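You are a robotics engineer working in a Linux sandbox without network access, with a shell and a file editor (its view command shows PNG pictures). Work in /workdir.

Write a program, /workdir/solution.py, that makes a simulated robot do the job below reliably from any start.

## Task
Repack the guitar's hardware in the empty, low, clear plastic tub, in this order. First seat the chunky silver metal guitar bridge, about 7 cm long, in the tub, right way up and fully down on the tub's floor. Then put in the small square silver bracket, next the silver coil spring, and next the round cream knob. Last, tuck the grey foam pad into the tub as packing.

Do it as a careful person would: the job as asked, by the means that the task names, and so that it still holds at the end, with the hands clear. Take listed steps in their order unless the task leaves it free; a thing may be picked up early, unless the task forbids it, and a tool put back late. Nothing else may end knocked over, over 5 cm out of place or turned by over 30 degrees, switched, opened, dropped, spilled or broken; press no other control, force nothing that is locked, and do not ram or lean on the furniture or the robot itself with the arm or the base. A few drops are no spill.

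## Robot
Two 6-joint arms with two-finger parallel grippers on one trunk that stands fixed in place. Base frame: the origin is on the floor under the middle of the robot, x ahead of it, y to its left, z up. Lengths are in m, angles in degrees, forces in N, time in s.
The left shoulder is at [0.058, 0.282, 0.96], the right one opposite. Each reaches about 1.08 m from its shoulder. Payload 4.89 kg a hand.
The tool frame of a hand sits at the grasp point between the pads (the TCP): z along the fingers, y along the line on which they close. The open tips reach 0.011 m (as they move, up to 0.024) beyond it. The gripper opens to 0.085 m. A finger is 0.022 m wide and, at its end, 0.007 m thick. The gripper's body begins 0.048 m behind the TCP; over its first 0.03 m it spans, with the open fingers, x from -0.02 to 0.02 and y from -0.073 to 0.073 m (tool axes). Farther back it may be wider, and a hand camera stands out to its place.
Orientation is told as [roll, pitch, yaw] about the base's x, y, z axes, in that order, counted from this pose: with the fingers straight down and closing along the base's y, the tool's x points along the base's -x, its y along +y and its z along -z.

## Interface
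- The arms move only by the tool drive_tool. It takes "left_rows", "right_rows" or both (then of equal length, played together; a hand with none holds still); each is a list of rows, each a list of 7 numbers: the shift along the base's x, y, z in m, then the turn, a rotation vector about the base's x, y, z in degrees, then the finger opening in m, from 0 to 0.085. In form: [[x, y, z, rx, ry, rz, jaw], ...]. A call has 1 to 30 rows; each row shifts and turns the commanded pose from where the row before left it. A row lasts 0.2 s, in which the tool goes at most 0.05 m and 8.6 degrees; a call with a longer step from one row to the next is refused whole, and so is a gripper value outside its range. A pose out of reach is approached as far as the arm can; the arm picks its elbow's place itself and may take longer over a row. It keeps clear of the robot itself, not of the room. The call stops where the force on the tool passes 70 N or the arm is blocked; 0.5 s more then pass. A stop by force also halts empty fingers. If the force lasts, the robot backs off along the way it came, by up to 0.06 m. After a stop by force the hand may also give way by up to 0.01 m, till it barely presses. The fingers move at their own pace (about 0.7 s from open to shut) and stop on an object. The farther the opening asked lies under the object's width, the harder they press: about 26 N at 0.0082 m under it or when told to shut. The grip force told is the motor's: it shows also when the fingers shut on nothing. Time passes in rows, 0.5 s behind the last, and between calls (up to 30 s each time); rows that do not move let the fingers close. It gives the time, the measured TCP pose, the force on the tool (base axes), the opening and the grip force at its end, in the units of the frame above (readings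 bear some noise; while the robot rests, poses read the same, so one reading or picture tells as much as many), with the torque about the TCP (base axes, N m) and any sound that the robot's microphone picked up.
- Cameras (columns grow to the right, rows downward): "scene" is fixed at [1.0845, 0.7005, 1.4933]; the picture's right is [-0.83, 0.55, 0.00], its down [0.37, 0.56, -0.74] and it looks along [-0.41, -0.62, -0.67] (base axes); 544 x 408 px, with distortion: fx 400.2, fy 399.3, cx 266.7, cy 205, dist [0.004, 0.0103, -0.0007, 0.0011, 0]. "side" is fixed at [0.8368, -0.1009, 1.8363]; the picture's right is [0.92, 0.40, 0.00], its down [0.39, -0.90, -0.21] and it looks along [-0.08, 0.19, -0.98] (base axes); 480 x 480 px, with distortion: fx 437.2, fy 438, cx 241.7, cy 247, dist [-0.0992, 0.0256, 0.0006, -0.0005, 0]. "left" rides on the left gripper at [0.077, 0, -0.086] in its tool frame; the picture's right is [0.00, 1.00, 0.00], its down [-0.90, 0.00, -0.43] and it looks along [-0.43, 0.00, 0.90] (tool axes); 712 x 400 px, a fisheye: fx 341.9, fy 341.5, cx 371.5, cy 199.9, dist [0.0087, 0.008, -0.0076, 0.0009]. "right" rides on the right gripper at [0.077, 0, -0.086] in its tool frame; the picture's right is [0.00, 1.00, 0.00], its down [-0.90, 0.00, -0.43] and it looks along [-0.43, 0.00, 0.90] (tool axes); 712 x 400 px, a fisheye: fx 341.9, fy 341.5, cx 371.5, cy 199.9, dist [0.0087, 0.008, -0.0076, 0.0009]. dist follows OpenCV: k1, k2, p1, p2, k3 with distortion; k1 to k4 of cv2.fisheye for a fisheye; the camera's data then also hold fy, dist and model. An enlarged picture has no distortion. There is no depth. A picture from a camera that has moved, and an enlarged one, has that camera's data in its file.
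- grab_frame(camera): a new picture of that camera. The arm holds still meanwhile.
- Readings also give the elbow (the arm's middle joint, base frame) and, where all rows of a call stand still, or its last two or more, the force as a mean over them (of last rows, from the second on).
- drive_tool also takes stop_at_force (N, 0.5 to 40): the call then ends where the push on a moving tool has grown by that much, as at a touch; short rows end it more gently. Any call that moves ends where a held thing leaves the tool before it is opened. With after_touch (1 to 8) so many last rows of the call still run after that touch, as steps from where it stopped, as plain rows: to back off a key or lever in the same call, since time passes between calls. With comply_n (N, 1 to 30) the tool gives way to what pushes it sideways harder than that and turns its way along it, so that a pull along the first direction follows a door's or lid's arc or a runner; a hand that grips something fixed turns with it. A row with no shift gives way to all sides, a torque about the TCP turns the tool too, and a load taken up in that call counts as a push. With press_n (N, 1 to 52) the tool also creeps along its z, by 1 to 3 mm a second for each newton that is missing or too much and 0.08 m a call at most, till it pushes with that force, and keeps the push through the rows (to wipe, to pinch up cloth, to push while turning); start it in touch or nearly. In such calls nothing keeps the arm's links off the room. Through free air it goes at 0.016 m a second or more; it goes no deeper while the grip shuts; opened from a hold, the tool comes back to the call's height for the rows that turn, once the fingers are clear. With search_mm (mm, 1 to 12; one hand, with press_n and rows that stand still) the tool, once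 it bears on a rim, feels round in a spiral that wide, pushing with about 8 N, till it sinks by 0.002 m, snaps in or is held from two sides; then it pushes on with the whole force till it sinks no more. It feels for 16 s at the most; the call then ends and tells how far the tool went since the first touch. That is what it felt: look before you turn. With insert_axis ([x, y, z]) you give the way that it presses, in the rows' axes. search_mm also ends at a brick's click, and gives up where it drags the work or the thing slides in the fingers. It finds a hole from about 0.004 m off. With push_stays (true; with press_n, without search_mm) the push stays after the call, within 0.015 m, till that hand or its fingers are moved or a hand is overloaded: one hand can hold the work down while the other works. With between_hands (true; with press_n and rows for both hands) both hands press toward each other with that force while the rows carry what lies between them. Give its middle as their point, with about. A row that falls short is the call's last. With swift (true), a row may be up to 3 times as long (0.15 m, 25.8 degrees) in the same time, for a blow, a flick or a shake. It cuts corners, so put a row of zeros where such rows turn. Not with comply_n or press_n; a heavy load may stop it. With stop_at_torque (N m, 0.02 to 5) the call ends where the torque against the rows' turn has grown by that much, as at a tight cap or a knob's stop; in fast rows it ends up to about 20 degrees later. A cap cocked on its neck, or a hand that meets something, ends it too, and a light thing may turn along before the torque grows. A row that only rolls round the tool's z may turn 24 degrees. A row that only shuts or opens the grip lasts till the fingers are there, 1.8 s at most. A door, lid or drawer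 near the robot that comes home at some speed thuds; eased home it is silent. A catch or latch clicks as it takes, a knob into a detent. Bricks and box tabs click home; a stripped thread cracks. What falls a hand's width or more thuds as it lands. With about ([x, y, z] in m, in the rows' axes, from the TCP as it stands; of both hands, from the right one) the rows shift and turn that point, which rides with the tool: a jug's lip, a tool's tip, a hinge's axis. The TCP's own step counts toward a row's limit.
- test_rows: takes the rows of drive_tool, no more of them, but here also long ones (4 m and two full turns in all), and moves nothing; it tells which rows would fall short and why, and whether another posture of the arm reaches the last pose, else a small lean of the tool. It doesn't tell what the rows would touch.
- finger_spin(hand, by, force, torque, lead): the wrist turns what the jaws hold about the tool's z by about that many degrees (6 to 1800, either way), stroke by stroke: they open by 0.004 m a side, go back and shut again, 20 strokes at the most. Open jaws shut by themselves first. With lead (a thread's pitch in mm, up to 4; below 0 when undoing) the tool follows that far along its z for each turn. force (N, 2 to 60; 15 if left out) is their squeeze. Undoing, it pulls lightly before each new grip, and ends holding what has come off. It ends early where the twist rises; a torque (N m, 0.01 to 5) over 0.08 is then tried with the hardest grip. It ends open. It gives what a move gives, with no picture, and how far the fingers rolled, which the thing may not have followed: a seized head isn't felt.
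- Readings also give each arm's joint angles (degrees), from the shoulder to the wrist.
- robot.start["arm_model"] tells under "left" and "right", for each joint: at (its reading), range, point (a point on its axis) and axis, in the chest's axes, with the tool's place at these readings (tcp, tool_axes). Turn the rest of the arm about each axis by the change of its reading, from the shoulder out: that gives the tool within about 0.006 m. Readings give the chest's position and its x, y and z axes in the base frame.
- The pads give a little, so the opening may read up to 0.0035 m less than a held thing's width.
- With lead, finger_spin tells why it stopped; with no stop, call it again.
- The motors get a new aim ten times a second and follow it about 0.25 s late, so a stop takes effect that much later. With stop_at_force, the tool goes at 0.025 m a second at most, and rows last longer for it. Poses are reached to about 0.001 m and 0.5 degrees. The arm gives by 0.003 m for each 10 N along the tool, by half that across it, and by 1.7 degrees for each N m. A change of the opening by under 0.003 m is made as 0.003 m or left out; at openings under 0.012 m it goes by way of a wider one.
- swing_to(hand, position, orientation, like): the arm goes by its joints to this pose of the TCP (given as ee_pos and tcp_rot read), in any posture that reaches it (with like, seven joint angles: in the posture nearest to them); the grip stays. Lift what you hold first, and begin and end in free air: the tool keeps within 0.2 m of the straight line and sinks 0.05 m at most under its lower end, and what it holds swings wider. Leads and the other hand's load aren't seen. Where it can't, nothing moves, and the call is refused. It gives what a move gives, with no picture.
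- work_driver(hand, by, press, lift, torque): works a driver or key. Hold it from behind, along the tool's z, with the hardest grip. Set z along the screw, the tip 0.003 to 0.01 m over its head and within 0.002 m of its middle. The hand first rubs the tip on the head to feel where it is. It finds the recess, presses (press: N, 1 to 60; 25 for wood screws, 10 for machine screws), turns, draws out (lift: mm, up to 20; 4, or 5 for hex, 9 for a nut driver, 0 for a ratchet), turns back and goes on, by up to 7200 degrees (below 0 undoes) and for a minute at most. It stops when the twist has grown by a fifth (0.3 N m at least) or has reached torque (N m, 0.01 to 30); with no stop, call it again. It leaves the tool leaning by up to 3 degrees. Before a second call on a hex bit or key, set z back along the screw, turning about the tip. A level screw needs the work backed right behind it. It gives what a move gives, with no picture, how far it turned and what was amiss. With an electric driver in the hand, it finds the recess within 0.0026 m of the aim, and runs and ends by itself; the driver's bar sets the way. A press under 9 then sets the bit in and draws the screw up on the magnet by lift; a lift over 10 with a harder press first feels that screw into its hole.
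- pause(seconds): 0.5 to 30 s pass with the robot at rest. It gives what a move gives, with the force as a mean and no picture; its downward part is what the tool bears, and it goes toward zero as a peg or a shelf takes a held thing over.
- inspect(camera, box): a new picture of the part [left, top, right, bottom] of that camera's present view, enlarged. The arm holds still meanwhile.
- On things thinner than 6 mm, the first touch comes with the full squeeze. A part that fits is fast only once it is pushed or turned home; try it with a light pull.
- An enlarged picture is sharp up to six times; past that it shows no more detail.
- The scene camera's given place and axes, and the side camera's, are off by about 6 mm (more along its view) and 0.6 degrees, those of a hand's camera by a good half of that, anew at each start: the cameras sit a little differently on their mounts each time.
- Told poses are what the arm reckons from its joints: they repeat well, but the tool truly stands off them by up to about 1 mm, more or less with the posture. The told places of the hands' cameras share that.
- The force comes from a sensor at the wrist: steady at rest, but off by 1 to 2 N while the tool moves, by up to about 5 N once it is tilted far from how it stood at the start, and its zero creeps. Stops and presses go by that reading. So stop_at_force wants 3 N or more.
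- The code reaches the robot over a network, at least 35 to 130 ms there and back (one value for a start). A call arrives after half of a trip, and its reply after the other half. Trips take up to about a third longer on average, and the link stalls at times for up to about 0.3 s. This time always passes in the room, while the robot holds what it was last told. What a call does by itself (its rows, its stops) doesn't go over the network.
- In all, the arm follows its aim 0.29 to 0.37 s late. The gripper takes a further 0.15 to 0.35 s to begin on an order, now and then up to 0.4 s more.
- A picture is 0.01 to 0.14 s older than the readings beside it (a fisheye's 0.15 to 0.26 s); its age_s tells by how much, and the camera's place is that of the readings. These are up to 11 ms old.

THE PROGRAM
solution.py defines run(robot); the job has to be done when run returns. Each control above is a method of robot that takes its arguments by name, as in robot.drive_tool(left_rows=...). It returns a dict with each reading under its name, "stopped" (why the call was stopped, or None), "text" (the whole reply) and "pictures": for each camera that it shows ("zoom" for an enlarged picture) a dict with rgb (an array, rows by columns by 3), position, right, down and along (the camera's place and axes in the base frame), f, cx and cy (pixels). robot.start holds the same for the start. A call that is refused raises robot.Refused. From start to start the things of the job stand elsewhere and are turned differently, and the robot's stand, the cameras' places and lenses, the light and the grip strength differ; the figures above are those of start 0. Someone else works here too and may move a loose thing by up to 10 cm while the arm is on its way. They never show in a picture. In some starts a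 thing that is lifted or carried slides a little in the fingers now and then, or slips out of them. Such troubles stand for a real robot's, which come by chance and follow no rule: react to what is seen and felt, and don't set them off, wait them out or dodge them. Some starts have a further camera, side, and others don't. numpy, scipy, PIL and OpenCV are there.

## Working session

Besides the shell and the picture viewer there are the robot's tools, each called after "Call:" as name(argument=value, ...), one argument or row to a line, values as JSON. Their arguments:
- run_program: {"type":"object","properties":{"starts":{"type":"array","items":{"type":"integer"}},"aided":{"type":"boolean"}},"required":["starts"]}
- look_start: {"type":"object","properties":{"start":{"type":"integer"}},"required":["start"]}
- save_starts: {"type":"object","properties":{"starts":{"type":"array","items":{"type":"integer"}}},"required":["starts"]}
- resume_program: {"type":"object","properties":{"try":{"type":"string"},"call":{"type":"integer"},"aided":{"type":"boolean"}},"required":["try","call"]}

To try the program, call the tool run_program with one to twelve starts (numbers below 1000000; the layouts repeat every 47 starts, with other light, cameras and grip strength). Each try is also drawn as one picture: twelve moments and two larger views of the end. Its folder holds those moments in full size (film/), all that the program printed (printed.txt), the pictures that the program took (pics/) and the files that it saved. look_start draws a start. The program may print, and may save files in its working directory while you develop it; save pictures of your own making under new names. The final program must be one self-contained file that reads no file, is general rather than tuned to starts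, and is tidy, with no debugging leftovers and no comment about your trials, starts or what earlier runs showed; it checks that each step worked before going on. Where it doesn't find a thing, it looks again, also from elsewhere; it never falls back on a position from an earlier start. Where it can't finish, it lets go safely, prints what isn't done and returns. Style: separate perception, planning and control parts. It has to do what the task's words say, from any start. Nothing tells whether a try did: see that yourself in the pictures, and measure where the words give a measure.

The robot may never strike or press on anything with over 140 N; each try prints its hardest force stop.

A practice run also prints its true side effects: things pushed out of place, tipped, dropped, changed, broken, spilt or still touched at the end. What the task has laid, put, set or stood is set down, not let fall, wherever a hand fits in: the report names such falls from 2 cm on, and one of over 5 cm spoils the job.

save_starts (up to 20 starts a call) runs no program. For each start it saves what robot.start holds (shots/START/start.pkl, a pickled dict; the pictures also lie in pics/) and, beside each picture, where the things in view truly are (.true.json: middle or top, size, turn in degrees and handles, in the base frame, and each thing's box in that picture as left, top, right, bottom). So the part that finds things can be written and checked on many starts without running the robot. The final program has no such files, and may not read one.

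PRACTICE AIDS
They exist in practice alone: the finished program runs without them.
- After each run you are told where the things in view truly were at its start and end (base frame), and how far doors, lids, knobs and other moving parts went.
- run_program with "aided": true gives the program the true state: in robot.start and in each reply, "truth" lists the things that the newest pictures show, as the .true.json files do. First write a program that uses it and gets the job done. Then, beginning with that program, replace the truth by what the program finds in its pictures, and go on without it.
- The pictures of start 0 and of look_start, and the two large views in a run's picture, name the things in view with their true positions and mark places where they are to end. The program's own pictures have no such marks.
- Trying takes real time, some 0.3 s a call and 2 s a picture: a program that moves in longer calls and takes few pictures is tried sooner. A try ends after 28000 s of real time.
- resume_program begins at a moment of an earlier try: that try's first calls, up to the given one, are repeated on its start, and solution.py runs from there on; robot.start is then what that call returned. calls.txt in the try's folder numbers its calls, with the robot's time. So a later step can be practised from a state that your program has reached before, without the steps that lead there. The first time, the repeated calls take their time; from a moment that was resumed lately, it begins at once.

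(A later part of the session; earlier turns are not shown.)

```bash
cd /workdir; cat src/30_plan.py src/40_control.py
```

```text
# ======================================================================================
# Planning
# ======================================================================================

ARM_BASE = np.array([0.06, 0.42, 0.96])  # the left arm's; the right one mirrors it
ARM_OFFSET, WRIST_LINK, HAND_LENGTH = 0.134, 0.1, 0.242
MAX_STRETCH, EASY_STRETCH = 0.810, 0.795  # from the shoulder to the first wrist joint
MAX_ROLL = 160
HOVER = 0.06                             # about how far over a grip or a release the hand pauses to look
CARRY_Z = BENCH_Z + SIZE["tub"][2] + 8 * MM   # what is held stays this high: just over the rim
TRAVEL_Z = BENCH_Z + SIZE["tub"][2] + 18 * MM  # and the empty hand this high
LEANS = np.arange(-45, 46, 5)            # of the tool about its closing line
TURNING_LEAN = 65                        # at which an upturned bridge is taken to be turned over
TUB_LEEWAY = 0.042                       # how far from its place the tub may be left
RELAY_COST, BLOCKED_COST = 14, 40


def wrist_of(hand, tool):
    """The arm's stretch, and the direction of its last link, with the tool at a pose."""
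    axis = tool[..., :3, 2]
    wrist = tool[..., :3, 3] - HAND_LENGTH * axis - ARM_BASE * [1, SIDE[hand], 1]
    radius = np.hypot(wrist[..., 0], wrist[..., 1])
    heading = np.arctan2(wrist[..., 1], wrist[..., 0]) + SIDE[hand] * np.arcsin(ARM_OFFSET / radius)
    across = np.stack([-np.sin(heading), np.cos(heading), 0 * heading], -1)
    link = np.cross(axis, across)
    link /= np.linalg.norm(link, axis=-1, keepdims=True)
    return np.linalg.norm(wrist - WRIST_LINK * link + SIDE[hand] * ARM_OFFSET * across, axis=-1), link


def roll_of(hand, tool):
    """The angle of the arm's last joint."""
    _, link = wrist_of(hand, tool)
    return np.degrees(np.arctan2(-np.sum(tool[..., :3, 1] * link, -1), -np.sum(tool[..., :3, 0] * link, -1)))


def tool_pose(hand, position, axis, roll):
    """The tool's pose from its position, the direction of its fingers and the last joint's angle."""
    tool = shift(*position)
    tool[:3, 2] = axis / np.linalg.norm(axis)
    tool[:3, 0] = -wrist_of(hand, tool)[1]
    tool[:3, 1] = np.cross(tool[:3, 2], tool[:3, 0])
    return tool @ turn("z", -roll)


def reach_cost(hand, tool):
    """Infinite where the arm cannot work at this pose and hover over it."""
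    stretch = np.maximum(wrist_of(hand, tool)[0], wrist_of(hand, shift(z=HOVER) @ tool)[0])
    roll = np.abs(roll_of(hand, tool))
    lean = 180 - tilt_of(tool)
    wrist_is_clear = (lean < 58) | (lean < TURNING_LEAN + 1) & (tool[..., 0, 2] > 0.6)  # low only on the robot's side
    cost = np.maximum(stretch - EASY_STRETCH, 0) / (10 * MM) + roll / 180
    return np.where((stretch < MAX_STRETCH) & (roll < MAX_ROLL) & wrist_is_clear, cost, np.inf)


class Relief:
    """Heights of the known things over a piece of the bench, each grown sideways by a margin."""

    def __init__(self, things, around, radius, margin, cell=MM):
        self.corner, self.cell = np.asarray(around[:2]) - radius, cell
        steps = np.arange(0, 2 * radius, cell)
        grid = np.stack(np.meshgrid(steps, steps, indexing="ij"), -1) + self.corner
        self.heights = np.full(grid.shape[:2], BENCH_Z)
        for thing in things:
            if np.abs(thing.place[:2] - around[:2]).max() < radius + thing.size[0]:
                x, y = np.moveaxis((grid - thing.place[:2]) @ turn("z", yaw_of(thing.pose))[:2, :2], -1, 0)
                self.heights = np.maximum(self.heights, thing.place[2] + self._top(thing, x, y, margin))

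    @staticmethod
    def _top(thing, x, y, margin):
        length, width, top = thing.size
        radius = 18 * MM if thing.name == "tub" else 0 if thing.symmetry else width / 2
        if thing.name == "tub":
            up_the_wall = np.maximum(outside_by(x, y, *TUB_INSIDE, TUB_CORNER) + margin, 0) / TUB_TAPER
            top = np.minimum(TUB_FLOOR + up_the_wall, top)
        elif thing.name == "bridge" and not thing.roll:
            top = np.where(y > LIP_Y - LIP_THICKNESS / 2 - margin, top, PLATE_TOP)
        return np.where(outside_by(x, y, length, width, radius) < margin, top, -1.0)

    def lift(self, poses, points):
        """How far each pose must rise for its points to clear everything; below zero, how far it may sink."""
        lifts = np.empty(len(poses))
        for i in range(0, len(poses), 1000):
            world = move_points(poses[i:i + 1000], points)
            cells = np.clip(np.rint((world[..., :2] - self.corner) / self.cell), 0, len(self.heights) - 1).astype(int)
            lifts[i:i + 1000] = (self.heights[cells[..., 0], cells[..., 1]] - world[..., 2]).max(-1)
        return lifts


@dataclass
class Grip:
    """A way to hold a thing."""
    tool: np.ndarray       # the tool's pose in the thing's frame
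    width: float
    side: float            # yaw of the closing line from the thing's y
    tips: float            # height of the lowest finger corner over the thing's underside
    cost: float
    release: float         # the opening that lets go


@dataclass
class Pick:
    hand: str
    thing: Thing
    grip: Grip
    tool: np.ndarray
    opening: float
    cost: float


@dataclass
class Drop:
    """Where the tool lets go, where the thing then comes to rest, and how far it falls."""
    tool: np.ndarray
    rest: np.ndarray
    fall: float
    cost: float


@dataclass
class Transfer:
    pick: Pick
    drop: Drop
    cost: float


def grips_for(thing):
    length, width, height = thing.size
    # Each face pair: closing yaw, width, y of its middle, heights that the pads touch, tip height, cost.
    faces = {
        "bridge": [(side, width, 0, (BLOCK[2], PLATE_TOP), tips, cost) for side in (0, 180) for tips, cost in ((6 * MM, 0), (8.5 * MM, 1))]
        + [(side, length, 0, (BLOCK[2], PLATE_TOP), 5 * MM, 4) for side in (90, 270)]
        + [(side, LIP_THICKNESS, LIP_Y, (PLATE_TOP, height), PLATE_TOP + 0.6 * MM, 12) for side in (0, 180)],
        "bracket": [(0, width, 0, (0, height), 0.6 * MM, 0), (90, length, 0, (0, height), 0.6 * MM, 0.5)],
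        "spring": [(0, width, 0, (3 * MM, 5 * MM), 0.6 * MM, 0), (90, length, 0, (2 * MM, 6 * MM), 0.6 * MM, 3)],
        "knob": [(0, width, 0, (0.6 * height, height), 3 * MM, 0)],
        "pad": [(side, gap, 0, (0, height), height - depth, cost + extra) for side, gap, cost in ((0, width, 0), (90, length, 6))
                for depth, extra in ((17 * MM, 0), (13 * MM, 1))],
    }[thing.name]
    # Leaning just a little, the pads meet the thin bracket with a sharp wedge, which rides up over it.
    leans = [lean for lean in LEANS if thing.name != "bracket" or not 0 < abs(lean) < 10]
    if thing.roll == ON_ITS_FLANGE:
        faces = [(0, 20 * MM, 0, (3 * MM, height), 3.5 * MM, 0)]
    elif thing.roll == ON_ITS_RIM:
        faces = [(side, length, -5 * MM, (9 * MM, 15 * MM), 3 * MM, 0) for side in (90, 270)]
        faces += [(side, 15 * MM, 0, (3 * MM, 18 * MM), 3 * MM, 4) for side in (0, 180)]
    elif thing.roll == UPTURNED:
        faces = [(side, length, -3 * MM, (2 * MM, 9 * MM), 1.5 * MM, 0) for side in (90, 270)]
        faces += [(side, BLOCK[1], 2 * MM, (11 * MM, 20 * MM), 11 * MM, 12) for side in (0, 180)]
        leans.append(-TURNING_LEAN)
    elif thing.roll:  # best with the camera on the side of the plate
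        faces = [(side, length, 0, (10 * MM, 30 * MM), 10 * MM, 5 * (side * thing.roll < 0)) for side in (90, -90)]
        faces += [(side, PLATE_TOP, np.sign(thing.roll) * 7 * MM, (18 * MM, 28 * MM), 18 * MM, 12) for side in (0, 180)]
    grips = []
    for (side, gap, y, (low, high), tips, cost), lean in product(faces, leans):
        leaning = turn("y", -lean) @ FINGERS_DOWN
        pad = np.array([(x, 0, tip_reach(gap) - s) for x in np.linspace(-11, 11, 45) * MM for s in np.arange(60) * MM / 2])
        pad = move_points(leaning, pad)
        rise = tips - (6 * MM * np.sin(np.radians(abs(lean))) if thing.name == "bridge" and gap == width else 0) - pad[:, 2].min()
        touching = pad[(pad[:, 2] + rise > low) & (pad[:, 2] + rise < high)]
        cost += abs(lean) / (6 if high - tips < 6 * MM else 10) + max(abs(lean) - 40, 0) / 2
        release = max(gap + (8 if thing.name == "pad" else 5) * MM, 13 * MM)
        near_end = 0.3 * length * np.sign(leaning[0, 2])  # a grip there reaches farther
        for x, extra in [(0, 0)] + [(near_end, 8)] * int(abs(lean) >= 35 and side % 180 == 0 and length > 30 * MM):
            tool = shift(y=y) @ turn("z", side) @ shift(-x - touching[:, 0].mean(), 0, rise) @ leaning
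            grips.append(Grip(tool, gap, side, rise + pad[:, 2].min(), cost + extra, release))
    return grips


def plan_picks(thing, others):
    """For each hand and grip, the best way to take the thing from where it lies."""
    poses = thing.pose @ turn("z", np.arange(0, 360, thing.symmetry or 15))
    reliefs = [Relief(things, thing.place, 0.16, margin) for things, margin in (([], 0), (others, MM), (others, 6 * MM))]
    picks = []
    for grip in grips_for(thing):
        tools = poses @ grip.tool
        options = []
        for spare, price in ((14 * MM, 0), (8 * MM, 2)):
            opening = np.clip(grip.width + spare, 14 * MM, WIDE_OPEN)
            grounded, blocked, tight = (relief.lift(tools, gripper_points(opening)) > 0 for relief in reliefs)
            options.append((opening, np.where(grounded, np.inf, price + BLOCKED_COST * blocked + 3 * tight)))
        for hand in SIDE:
            costs = np.array([cost for _, cost in options]) + reach_cost(hand, tools) + grip.cost
            option, spin = np.unravel_index(costs.argmin(), costs.shape)
            if np.isfinite(costs.min()):
                picks.append(Pick(hand, replace(thing, pose=poses[spin]), grip, tools[spin], options[option][0], costs.min()))
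    return picks


def seats_in_tub(name, tub, bridge, end):
    """Resting poses in the tub, with their costs.

    The bridge stands in the middle. The bracket and the knob lie on one end of its plate, the spring
    beside it, and the pad on the rest of the plate, where it stays under the rim.
    """
    if name == "bridge":
        frame = tub.pose @ shift(z=TUB_FLOOR)
        rows = [(0, y, 0, half + yaw, abs(yaw) / 8 + abs(y) / 3)
                for y in (-6, -3, 0, 3, 6) for half in (0, 180) for yaw in range(-24, 25, 6)]
    else:
        frame, plate = bridge.pose, PLATE_TOP / MM
        if name == "bracket":
            rows = [(end * x, y, plate, yaw, (27 - x) / 4 + abs((yaw + 45) % 90 - 45) / 30)
                    for x in (27, 24, 20, 10) for y in (-2, -7) for yaw in range(0, 360, 15)]
        elif name == "spring":
            rows = [(x, y, 0, half + yaw, abs(x) / 20 + abs(yaw) / 15 + (23 - abs(y)) / 2)
                    for x in (-12, 0, 12) for y in (-23, -21, 21, 23) for half in (0, 180) for yaw in (-8, 0, 8)]
            rows += [(x, y, plate, half + yaw, 14 + abs(yaw) / 15 + (9 - y) / 6)
                     for x in (-12, 0, 12) for y in (9, 3, -3) for half in (0, 180) for yaw in (-15, 0, 15)]
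        elif name == "knob":
            rows = [(end * x, y, plate, yaw, (31 - x) / 1.2 + abs(y + 2) / 8)
                    for x in (31, 29, 26, 22, 10) for y in (-2, -8) for yaw in range(0, 360, 15)]
        else:
            rows = [(-end * x, y, plate, half + yaw, (12 - x) / 2 + abs(y + 4) / 2 + abs(yaw) / 8)
                    for x in (12, 9, 5, 0) for y in (-7, -4, -1) for half in (0, 180) for yaw in (-16, -8, 0, 8, 16)]
    x, y, z, yaw, cost = np.array(rows, float).T
    return frame @ shift(x * MM, y * MM, z * MM) @ turn("z", yaw), cost


class Seating:
    """Finds the best way to set a held thing down on one of some seats."""

    def __init__(self, thing, seats, costs, others, tips=(0,)):
        self.thing, self.seats, self.costs, self.tips = thing, seats, costs, np.array(tips)
        around = seats[:, :3, 3].mean(0)
        radius = np.abs(seats[:, :2, 3] - around[:2]).max() + 0.12
        self.tight, self.roomy = (Relief(others, around, radius, margin) for margin in (0.5 * MM, 3 * MM))

    def best(self, hand, grip, limit=np.inf):
        """The cheapest drop with this hand and grip, or None if there is none under the limit."""
        seat, tip = (index.ravel() for index in np.indices((len(self.seats), len(self.tips))))
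        middle = shift(z=self.thing.size[2] / 2)
        tipped = middle @ turn("z", grip.side) @ turn("x", self.tips) @ turn("z", -grip.side) @ np.linalg.inv(middle)
        held = self.seats[seat] @ tipped[tip]
        cost = self.costs[seat] + np.abs(self.tips[tip]) / (8 if self.thing.name == "spring" and grip.side == 0 else 3)
        keep = np.flatnonzero(cost + reach_cost(hand, held @ grip.tool) < limit)
        if not len(keep):
            return None
        seat, held, cost = seat[keep], held[keep], cost[keep]
        own = underside_points(self.thing)
        points = np.vstack([own, move_points(grip.tool, gripper_points(grip.release))])
        fall, roomy_fall = (np.maximum(relief.lift(held, points), 0) for relief in (self.tight, self.roomy))
        tools = shift(z=fall) @ held @ grip.tool
        per_mm = 1.0 if self.thing.name == "bridge" else 0.35
        cost = cost + reach_cost(hand, tools) + (per_mm * fall + 0.25 * (roomy_fall - fall)) / MM
        cost += np.maximum(fall - 16 * MM, 0) / (0.4 * MM)
        i = cost.argmin()
        return Drop(tools[i], self.seats[seat[i]], fall[i], cost[i]) if cost[i] < limit else None


def tub_seating(thing, tub, packed, end):
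    seats, costs = seats_in_tub(thing.name, tub, packed.get("bridge"), end)
    return Seating(thing, seats, costs, [tub, *packed.values()], tips=(0, -5, 5, -10, 10, -16, 16, -24, 24))


def best_transfer(picks, seating, limit=np.inf):
    """The cheapest pair of a pick and a drop, or None."""
    best = None
    for pick in sorted(picks, key=lambda pick: pick.cost):
        drop = seating.best(pick.hand, pick.grip, limit - pick.cost) if pick.cost < limit else None
        if drop:
            limit = pick.cost + drop.cost
            best = Transfer(pick, drop, limit)
    return best


def best_drop_anyhow(thing, seating):
    """The cheapest transfer if the thing could be taken with either hand and any grip."""
    return best_transfer([Pick(hand, thing, grip, grip.tool, 0, grip.cost) for hand in SIDE for grip in grips_for(thing)], seating)


def lifted_to(tool, points, height):
    """The tool moved up or down until the lowest of the points, given in its frame, is at this height."""
    return shift(z=height - move_points(tool, points)[:, 2].min()) @ tool


def within_reach(hand, tool):
    """The pose itself, or else leaned outward until the arm reaches it."""
    position, axis, roll = tool[:3, 3], tool[:3, 2], roll_of(hand, tool)
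    outward = np.append(position[:2] - ARM_BASE[:2] * [1, SIDE[hand]], 0)
    for push in np.arange(0, 1.2, 0.03):
        tool = tool_pose(hand, position, axis + push * outward / np.linalg.norm(outward), roll)
        if wrist_of(hand, tool)[0] < MAX_STRETCH + 2 * MM:
            break
    return tool


def plan_route(hand, start, goal, points, height):
    """Poses that lead up, across and down, with the points over a height and the wrist within its range."""
    rolls = roll_of(hand, start), roll_of(hand, goal)
    offset, rotation = step_between(start, goal)
    count = int(max(np.linalg.norm(offset) / 0.03, abs(rolls[1] - rolls[0]) / 7, np.linalg.norm(rotation) / 7)) + 2
    route = []
    for t in np.linspace(0, 1, count):
        tool = tool_pose(hand, start[:3, 3] + t * offset, (1 - t) * start[:3, 2] + t * goal[:3, 2],
                         (1 - t) * rolls[0] + t * rolls[1])
        for _ in range(2):
            tool = within_reach(hand, max(tool, lifted_to(tool, points, height), key=lambda pose: pose[2, 3]))
        route.append(tool)
    return route + [goal]


def turning_seating(bridge, seats, costs, others):
    """Seats for a toppled bridge: best so far round that it tips onto its block, else lying well for the turning grip."""
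    tipped = seats @ rolled("bridge", np.clip(bridge.roll / 3, -51, 51)) @ np.linalg.inv(rolled("bridge", bridge.roll))
    askew = np.abs(np.degrees(np.arccos(seats[:, 0, 1])) - 25)
    return Seating(bridge, np.vstack([tipped, seats]), np.concatenate([costs, costs + 35 + askew / 3]), others)


def relay_seating(thing, hand, others, bare, toward):
    """Seats on bare bench from which the given hand takes the thing with ease."""
    x, y = (a.ravel() for a in np.meshgrid(np.arange(0.6, 1.0, 0.015), np.arange(-0.3, 0.3, 0.015)))
    room = bare.room_at(x, y)
    for other in others:
        room = np.minimum(room, np.hypot(x - other.place[0], y - other.place[1]) - other.size[0] * 0.55)
    upright = shift(x, y, BENCH_Z + 0.08) @ FINGERS_DOWN
    strain = sum(np.maximum(wrist_of(h, upright)[0] - EASY_STRETCH, 0) * (2 if h == hand else 1) for h in SIDE)
    cost = strain / (20 * MM) + np.maximum(thing.size[0] / 2 + 0.05 - room, 0) / (4 * MM)
    cost += np.hypot(x - toward[0], y - toward[1]) / 0.1 + np.hypot(x - thing.place[0], y - thing.place[1]) / 0.2
    spots = np.argsort(cost)[:8]
    spot, yaw = (a.ravel() for a in np.meshgrid(spots, np.arange(0, 360, 15)))
    seats = shift(x[spot], y[spot], BENCH_Z) @ turn("z", yaw)
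    if thing.needs_righting:
        return turning_seating(thing, seats, cost[spot], others)
    # Lengthwise away from the other arm, it can be gripped with a lean toward that arm.
    base = ARM_BASE * [1, SIDE[hand], 1]
    askew = np.abs(np.sin(np.radians(yaw) - np.arctan2(y[spot] - base[1], x[spot] - base[0])))
    return Seating(thing, seats, cost[spot] + 2 * askew, others)


def pick_cost(thing, others):
    return min((pick.cost for pick in plan_picks(thing, others)), default=np.inf)


def choose_shove(tub, thing, loose, astray):
    """Toward which wall and how far to draw the tub so that a thing comes free, while the tub stays near its place."""
    def cost(option):
        wall, distance = option
        offset = (tub.pose @ turn("z", 90 * wall))[:3, 0] * distance
        moved = replace(tub, pose=shift(*offset) @ tub.pose)
        bumps = any(np.linalg.norm(other.place - moved.place) < min(np.linalg.norm(other.place - tub.place), 0.055 + other.size[0] / 2)
                    for other in loose)
        too_far = max(np.linalg.norm(astray + offset) - 0.7 * TUB_LEEWAY, 0)
        return pick_cost(thing, [moved, *loose]) + 10 * bumps + (distance + offset[0] + 8 * too_far) / (8 * MM)
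    return min(product(range(4), (0.018, 0.028, 0.04, 0.06)), key=cost)


def plan_shove(hand, tub, wall, distance):
    """The two poses between which the shut fingers draw the tub along by the inside of a wall."""
    frame = tub.pose @ turn("z", 90 * wall)
    tools = frame @ shift(z=0.036) @ turn("z", np.array([0, 180])) @ FINGERS_DOWN @ shift(z=-tip_reach(0))
    tool = within_reach(hand, tools[np.abs(roll_of(hand, tools)).argmin()])
    points = move_points(np.linalg.inv(frame) @ tool, gripper_points(0))
    x, _, z = points[points[:, 2] < tub.size[2]].T
    play = np.min(TUB_INSIDE[wall % 2] / 2 + TUB_TAPER * (z - TUB_FLOOR) - x)
    return tool, within_reach(hand, shift(*frame[:3, 0] * (play + distance)) @ tool)


def plan_tuck(hand, tool, tub, pad):
    """The tool with its shut fingers in the tub, deeper than the pad's top and over everything else."""
    offset = (pad.place - tub.place)[:2]
    x, y = tub.place[:2] + offset * min(1, 8 * MM / max(np.linalg.norm(offset), MM))
    tool = within_reach(hand, tool_pose(hand, (x, y, BENCH_Z + 0.06), np.array([0, 0, -1.0]), roll_of(hand, tool)))
    tips = move_points(tool, [0, 0, tip_reach(0)])
    return within_reach(hand, lifted_to(shift(x - tips[0], y - tips[1]) @ tool, gripper_points(0), BENCH_Z + 0.034))


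def lookout(hand, x, y, height):
    """A pose from which the hand's camera sees the bench round a point."""
    return within_reach(hand, tool_pose(hand, (x, y, BENCH_Z + height), np.array([0, 0, -1.0]), 0))


# ======================================================================================
# Control
# ======================================================================================

class Trouble(Exception):
    """A step did not work; the job looks again and tries anew."""


class Hopeless(Exception):
    """The job cannot be finished."""


class Arm:
    """One arm with its gripper."""

    def __init__(self, robot, hand):
        self.robot, self.hand, self.reading = robot, hand, robot.start
        self.opening = WIDE_OPEN
        self.held = self.grip = None
        self.left_behind = None  # what is out of the hand, at its likeliest pose, until it has been looked for

    @property
    def pose(self):
        return tool_in(self.reading, self.hand)

    @property
    def width(self):
        return self.reading[self.hand + "_grip_width"]

    @property
    def in_hand(self):
        return replace(self.held, pose=self.pose @ np.linalg.inv(self.grip.tool))

    @property
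    def points(self):
        """The gripper and what it holds, in the tool frame."""
        points = gripper_points(self.width)
        if self.held:
            points = np.vstack([points, move_points(np.linalg.inv(self.grip.tool), underside_points(self.held))])
        return points

    @property
    def safe_height(self):
        return CARRY_Z if self.held else TRAVEL_Z

    def hover_over(self, tool):
        return within_reach(self.hand, lifted_to(tool, self.points, self.safe_height))

    def _rows(self, start, poses, pace):
        rows = []
        for a, b in zip([start] + poses, poses):
            offset, rotation = step_between(a, b)
            count = int(max(np.linalg.norm(offset) / pace, np.linalg.norm(rotation) / 8)) + 1
            rows += [[*map(float, offset / count), *map(float, rotation / count), self.opening]] * count
        return rows

    def _still(self, count):
        return [[0.0] * 6 + [self.opening]] * count

    def _drive(self, rows, **options):
        """Plays the rows; returns why they were stopped, or None."""
        for i in range(0, len(rows), 30):
            self.reading = self.robot.drive_tool(**{self.hand + "_rows": rows[i:i + 30]}, **options)
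            if self.reading["stopped"]:
                return self.reading["stopped"]
        return None

    def move(self, poses, pace=0.04):
        """Goes through the poses and comes to rest at the last."""
        stopped = self._drive(self._rows(self.pose, poses, pace) + self._still(3))
        if stopped:
            self._drive(self._still(2))
        self.check_hold()
        if stopped or not is_near(self.pose, poses[-1], 5 * MM, 3):
            raise Trouble(f"the {self.hand} hand fell short of its aim ({stopped})")

    def travel(self, goal):
        if not is_near(self.pose, goal, 1.5 * MM, 1):
            self.move(plan_route(self.hand, self.pose, goal, self.points, self.safe_height), 0.03 if self.held else 0.045)

    def rise(self):
        """Straight up, clear of everything."""
        hover = self.hover_over(self.pose)
        if hover[2, 3] > self.pose[2, 3] + 4 * MM:
            self.move([hover], 0.012)

    def lower(self, goal, beyond=0.0, force=4):
        """Feels its way down to the goal, or a little beyond; returns how far over the goal it ends."""
        over = shift(z=self.pose[2, 3] - goal[2, 3]) @ goal
        if not is_near(self.pose, over, 1.2 * MM, 1):
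            self.move([over], 0.02)
        near = shift(z=min(5 * MM, over[2, 3] - goal[2, 3])) @ goal
        rows = self._rows(self.pose, [near], 5 * MM) + self._rows(near, [shift(z=-beyond) @ goal], 1.3 * MM)
        if self._drive(rows + self._still(1), stop_at_force=force) and self.held:
            self._drive(self._still(2))
        self.check_hold()
        return self.pose[2, 3] - goal[2, 3]

    def set_opening(self, opening):
        opening = float(np.clip(opening, 0, WIDE_OPEN))
        if abs(opening - self.opening) > 0.1 * MM:
            self.opening = opening
            self._drive(self._still(3))

    def _feels(self, thing, grip):
        """Whether the closed fingers have the thing between them."""
        if thing.name == "pad":
            return self.reading[self.hand + "_finger_force"] > 0.7
        return self.width > self.opening + min(3 * MM, grip.width / 3)

    def close_on(self, thing, grip):
        """Closes the fingers; returns whether they hold the thing."""
        self.set_opening(0.58 * grip.width if thing.name == "pad" else grip.width - 12 * MM)
        self.held, self.grip = (thing if self._feels(thing, grip) else None), grip
        return self.held is not None

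    def check_hold(self):
        if self.held and not self._feels(self.held, self.grip):
            self.left_behind, self.held = self.in_hand, None
            raise Trouble(f"the {self.left_behind.name} slipped out")

    def let_go(self, rest):
        """Opens, rises and makes sure that the fingers are empty; returns whether they are."""
        thing, self.held = self.held, None
        self.left_behind = replace(thing, pose=rest)
        self.set_opening(max(self.grip.release, self.width + 4 * MM))
        self.rise()
        if self.close_on(thing, replace(self.grip, release=self.grip.release + 6 * MM)):
            self.left_behind = None
        return not self.held

    def press(self, goal, force):
        """Lowers onto something soft; returns how far over the goal it ends, and how hard it then pushes."""
        self._drive(self._still(2))
        before = self.reading[self.hand + "_contact_force"][2]
        short = self.lower(goal, force=force)
        self._drive(self._still(2))
        return short, self.reading[self.hand + "_contact_force"][2] - before

    def draw(self, start, end):
        """Hooks the shut fingers in at one pose and draws them to another."""
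        self.set_opening(0)
        self.travel(self.hover_over(start))
        if self.lower(start) > 3 * MM:
            raise Trouble("the fingers met something on their way down")
        self._drive(self._rows(self.pose, [end], 5 * MM) + self._still(1), stop_at_force=10)
        self.move([start])
        self.rise()
        self.set_opening(WIDE_OPEN)

    def park(self):
        """Back on the robot's own side of the bench, out of the way of the other arm and the cameras."""
        goal = shift(0.5, SIDE[self.hand] * 0.42, BENCH_Z + 0.22) @ FINGERS_DOWN
        if not is_near(self.pose, goal, 0.02, 10):
            self.rise()
            self.travel(goal)
```

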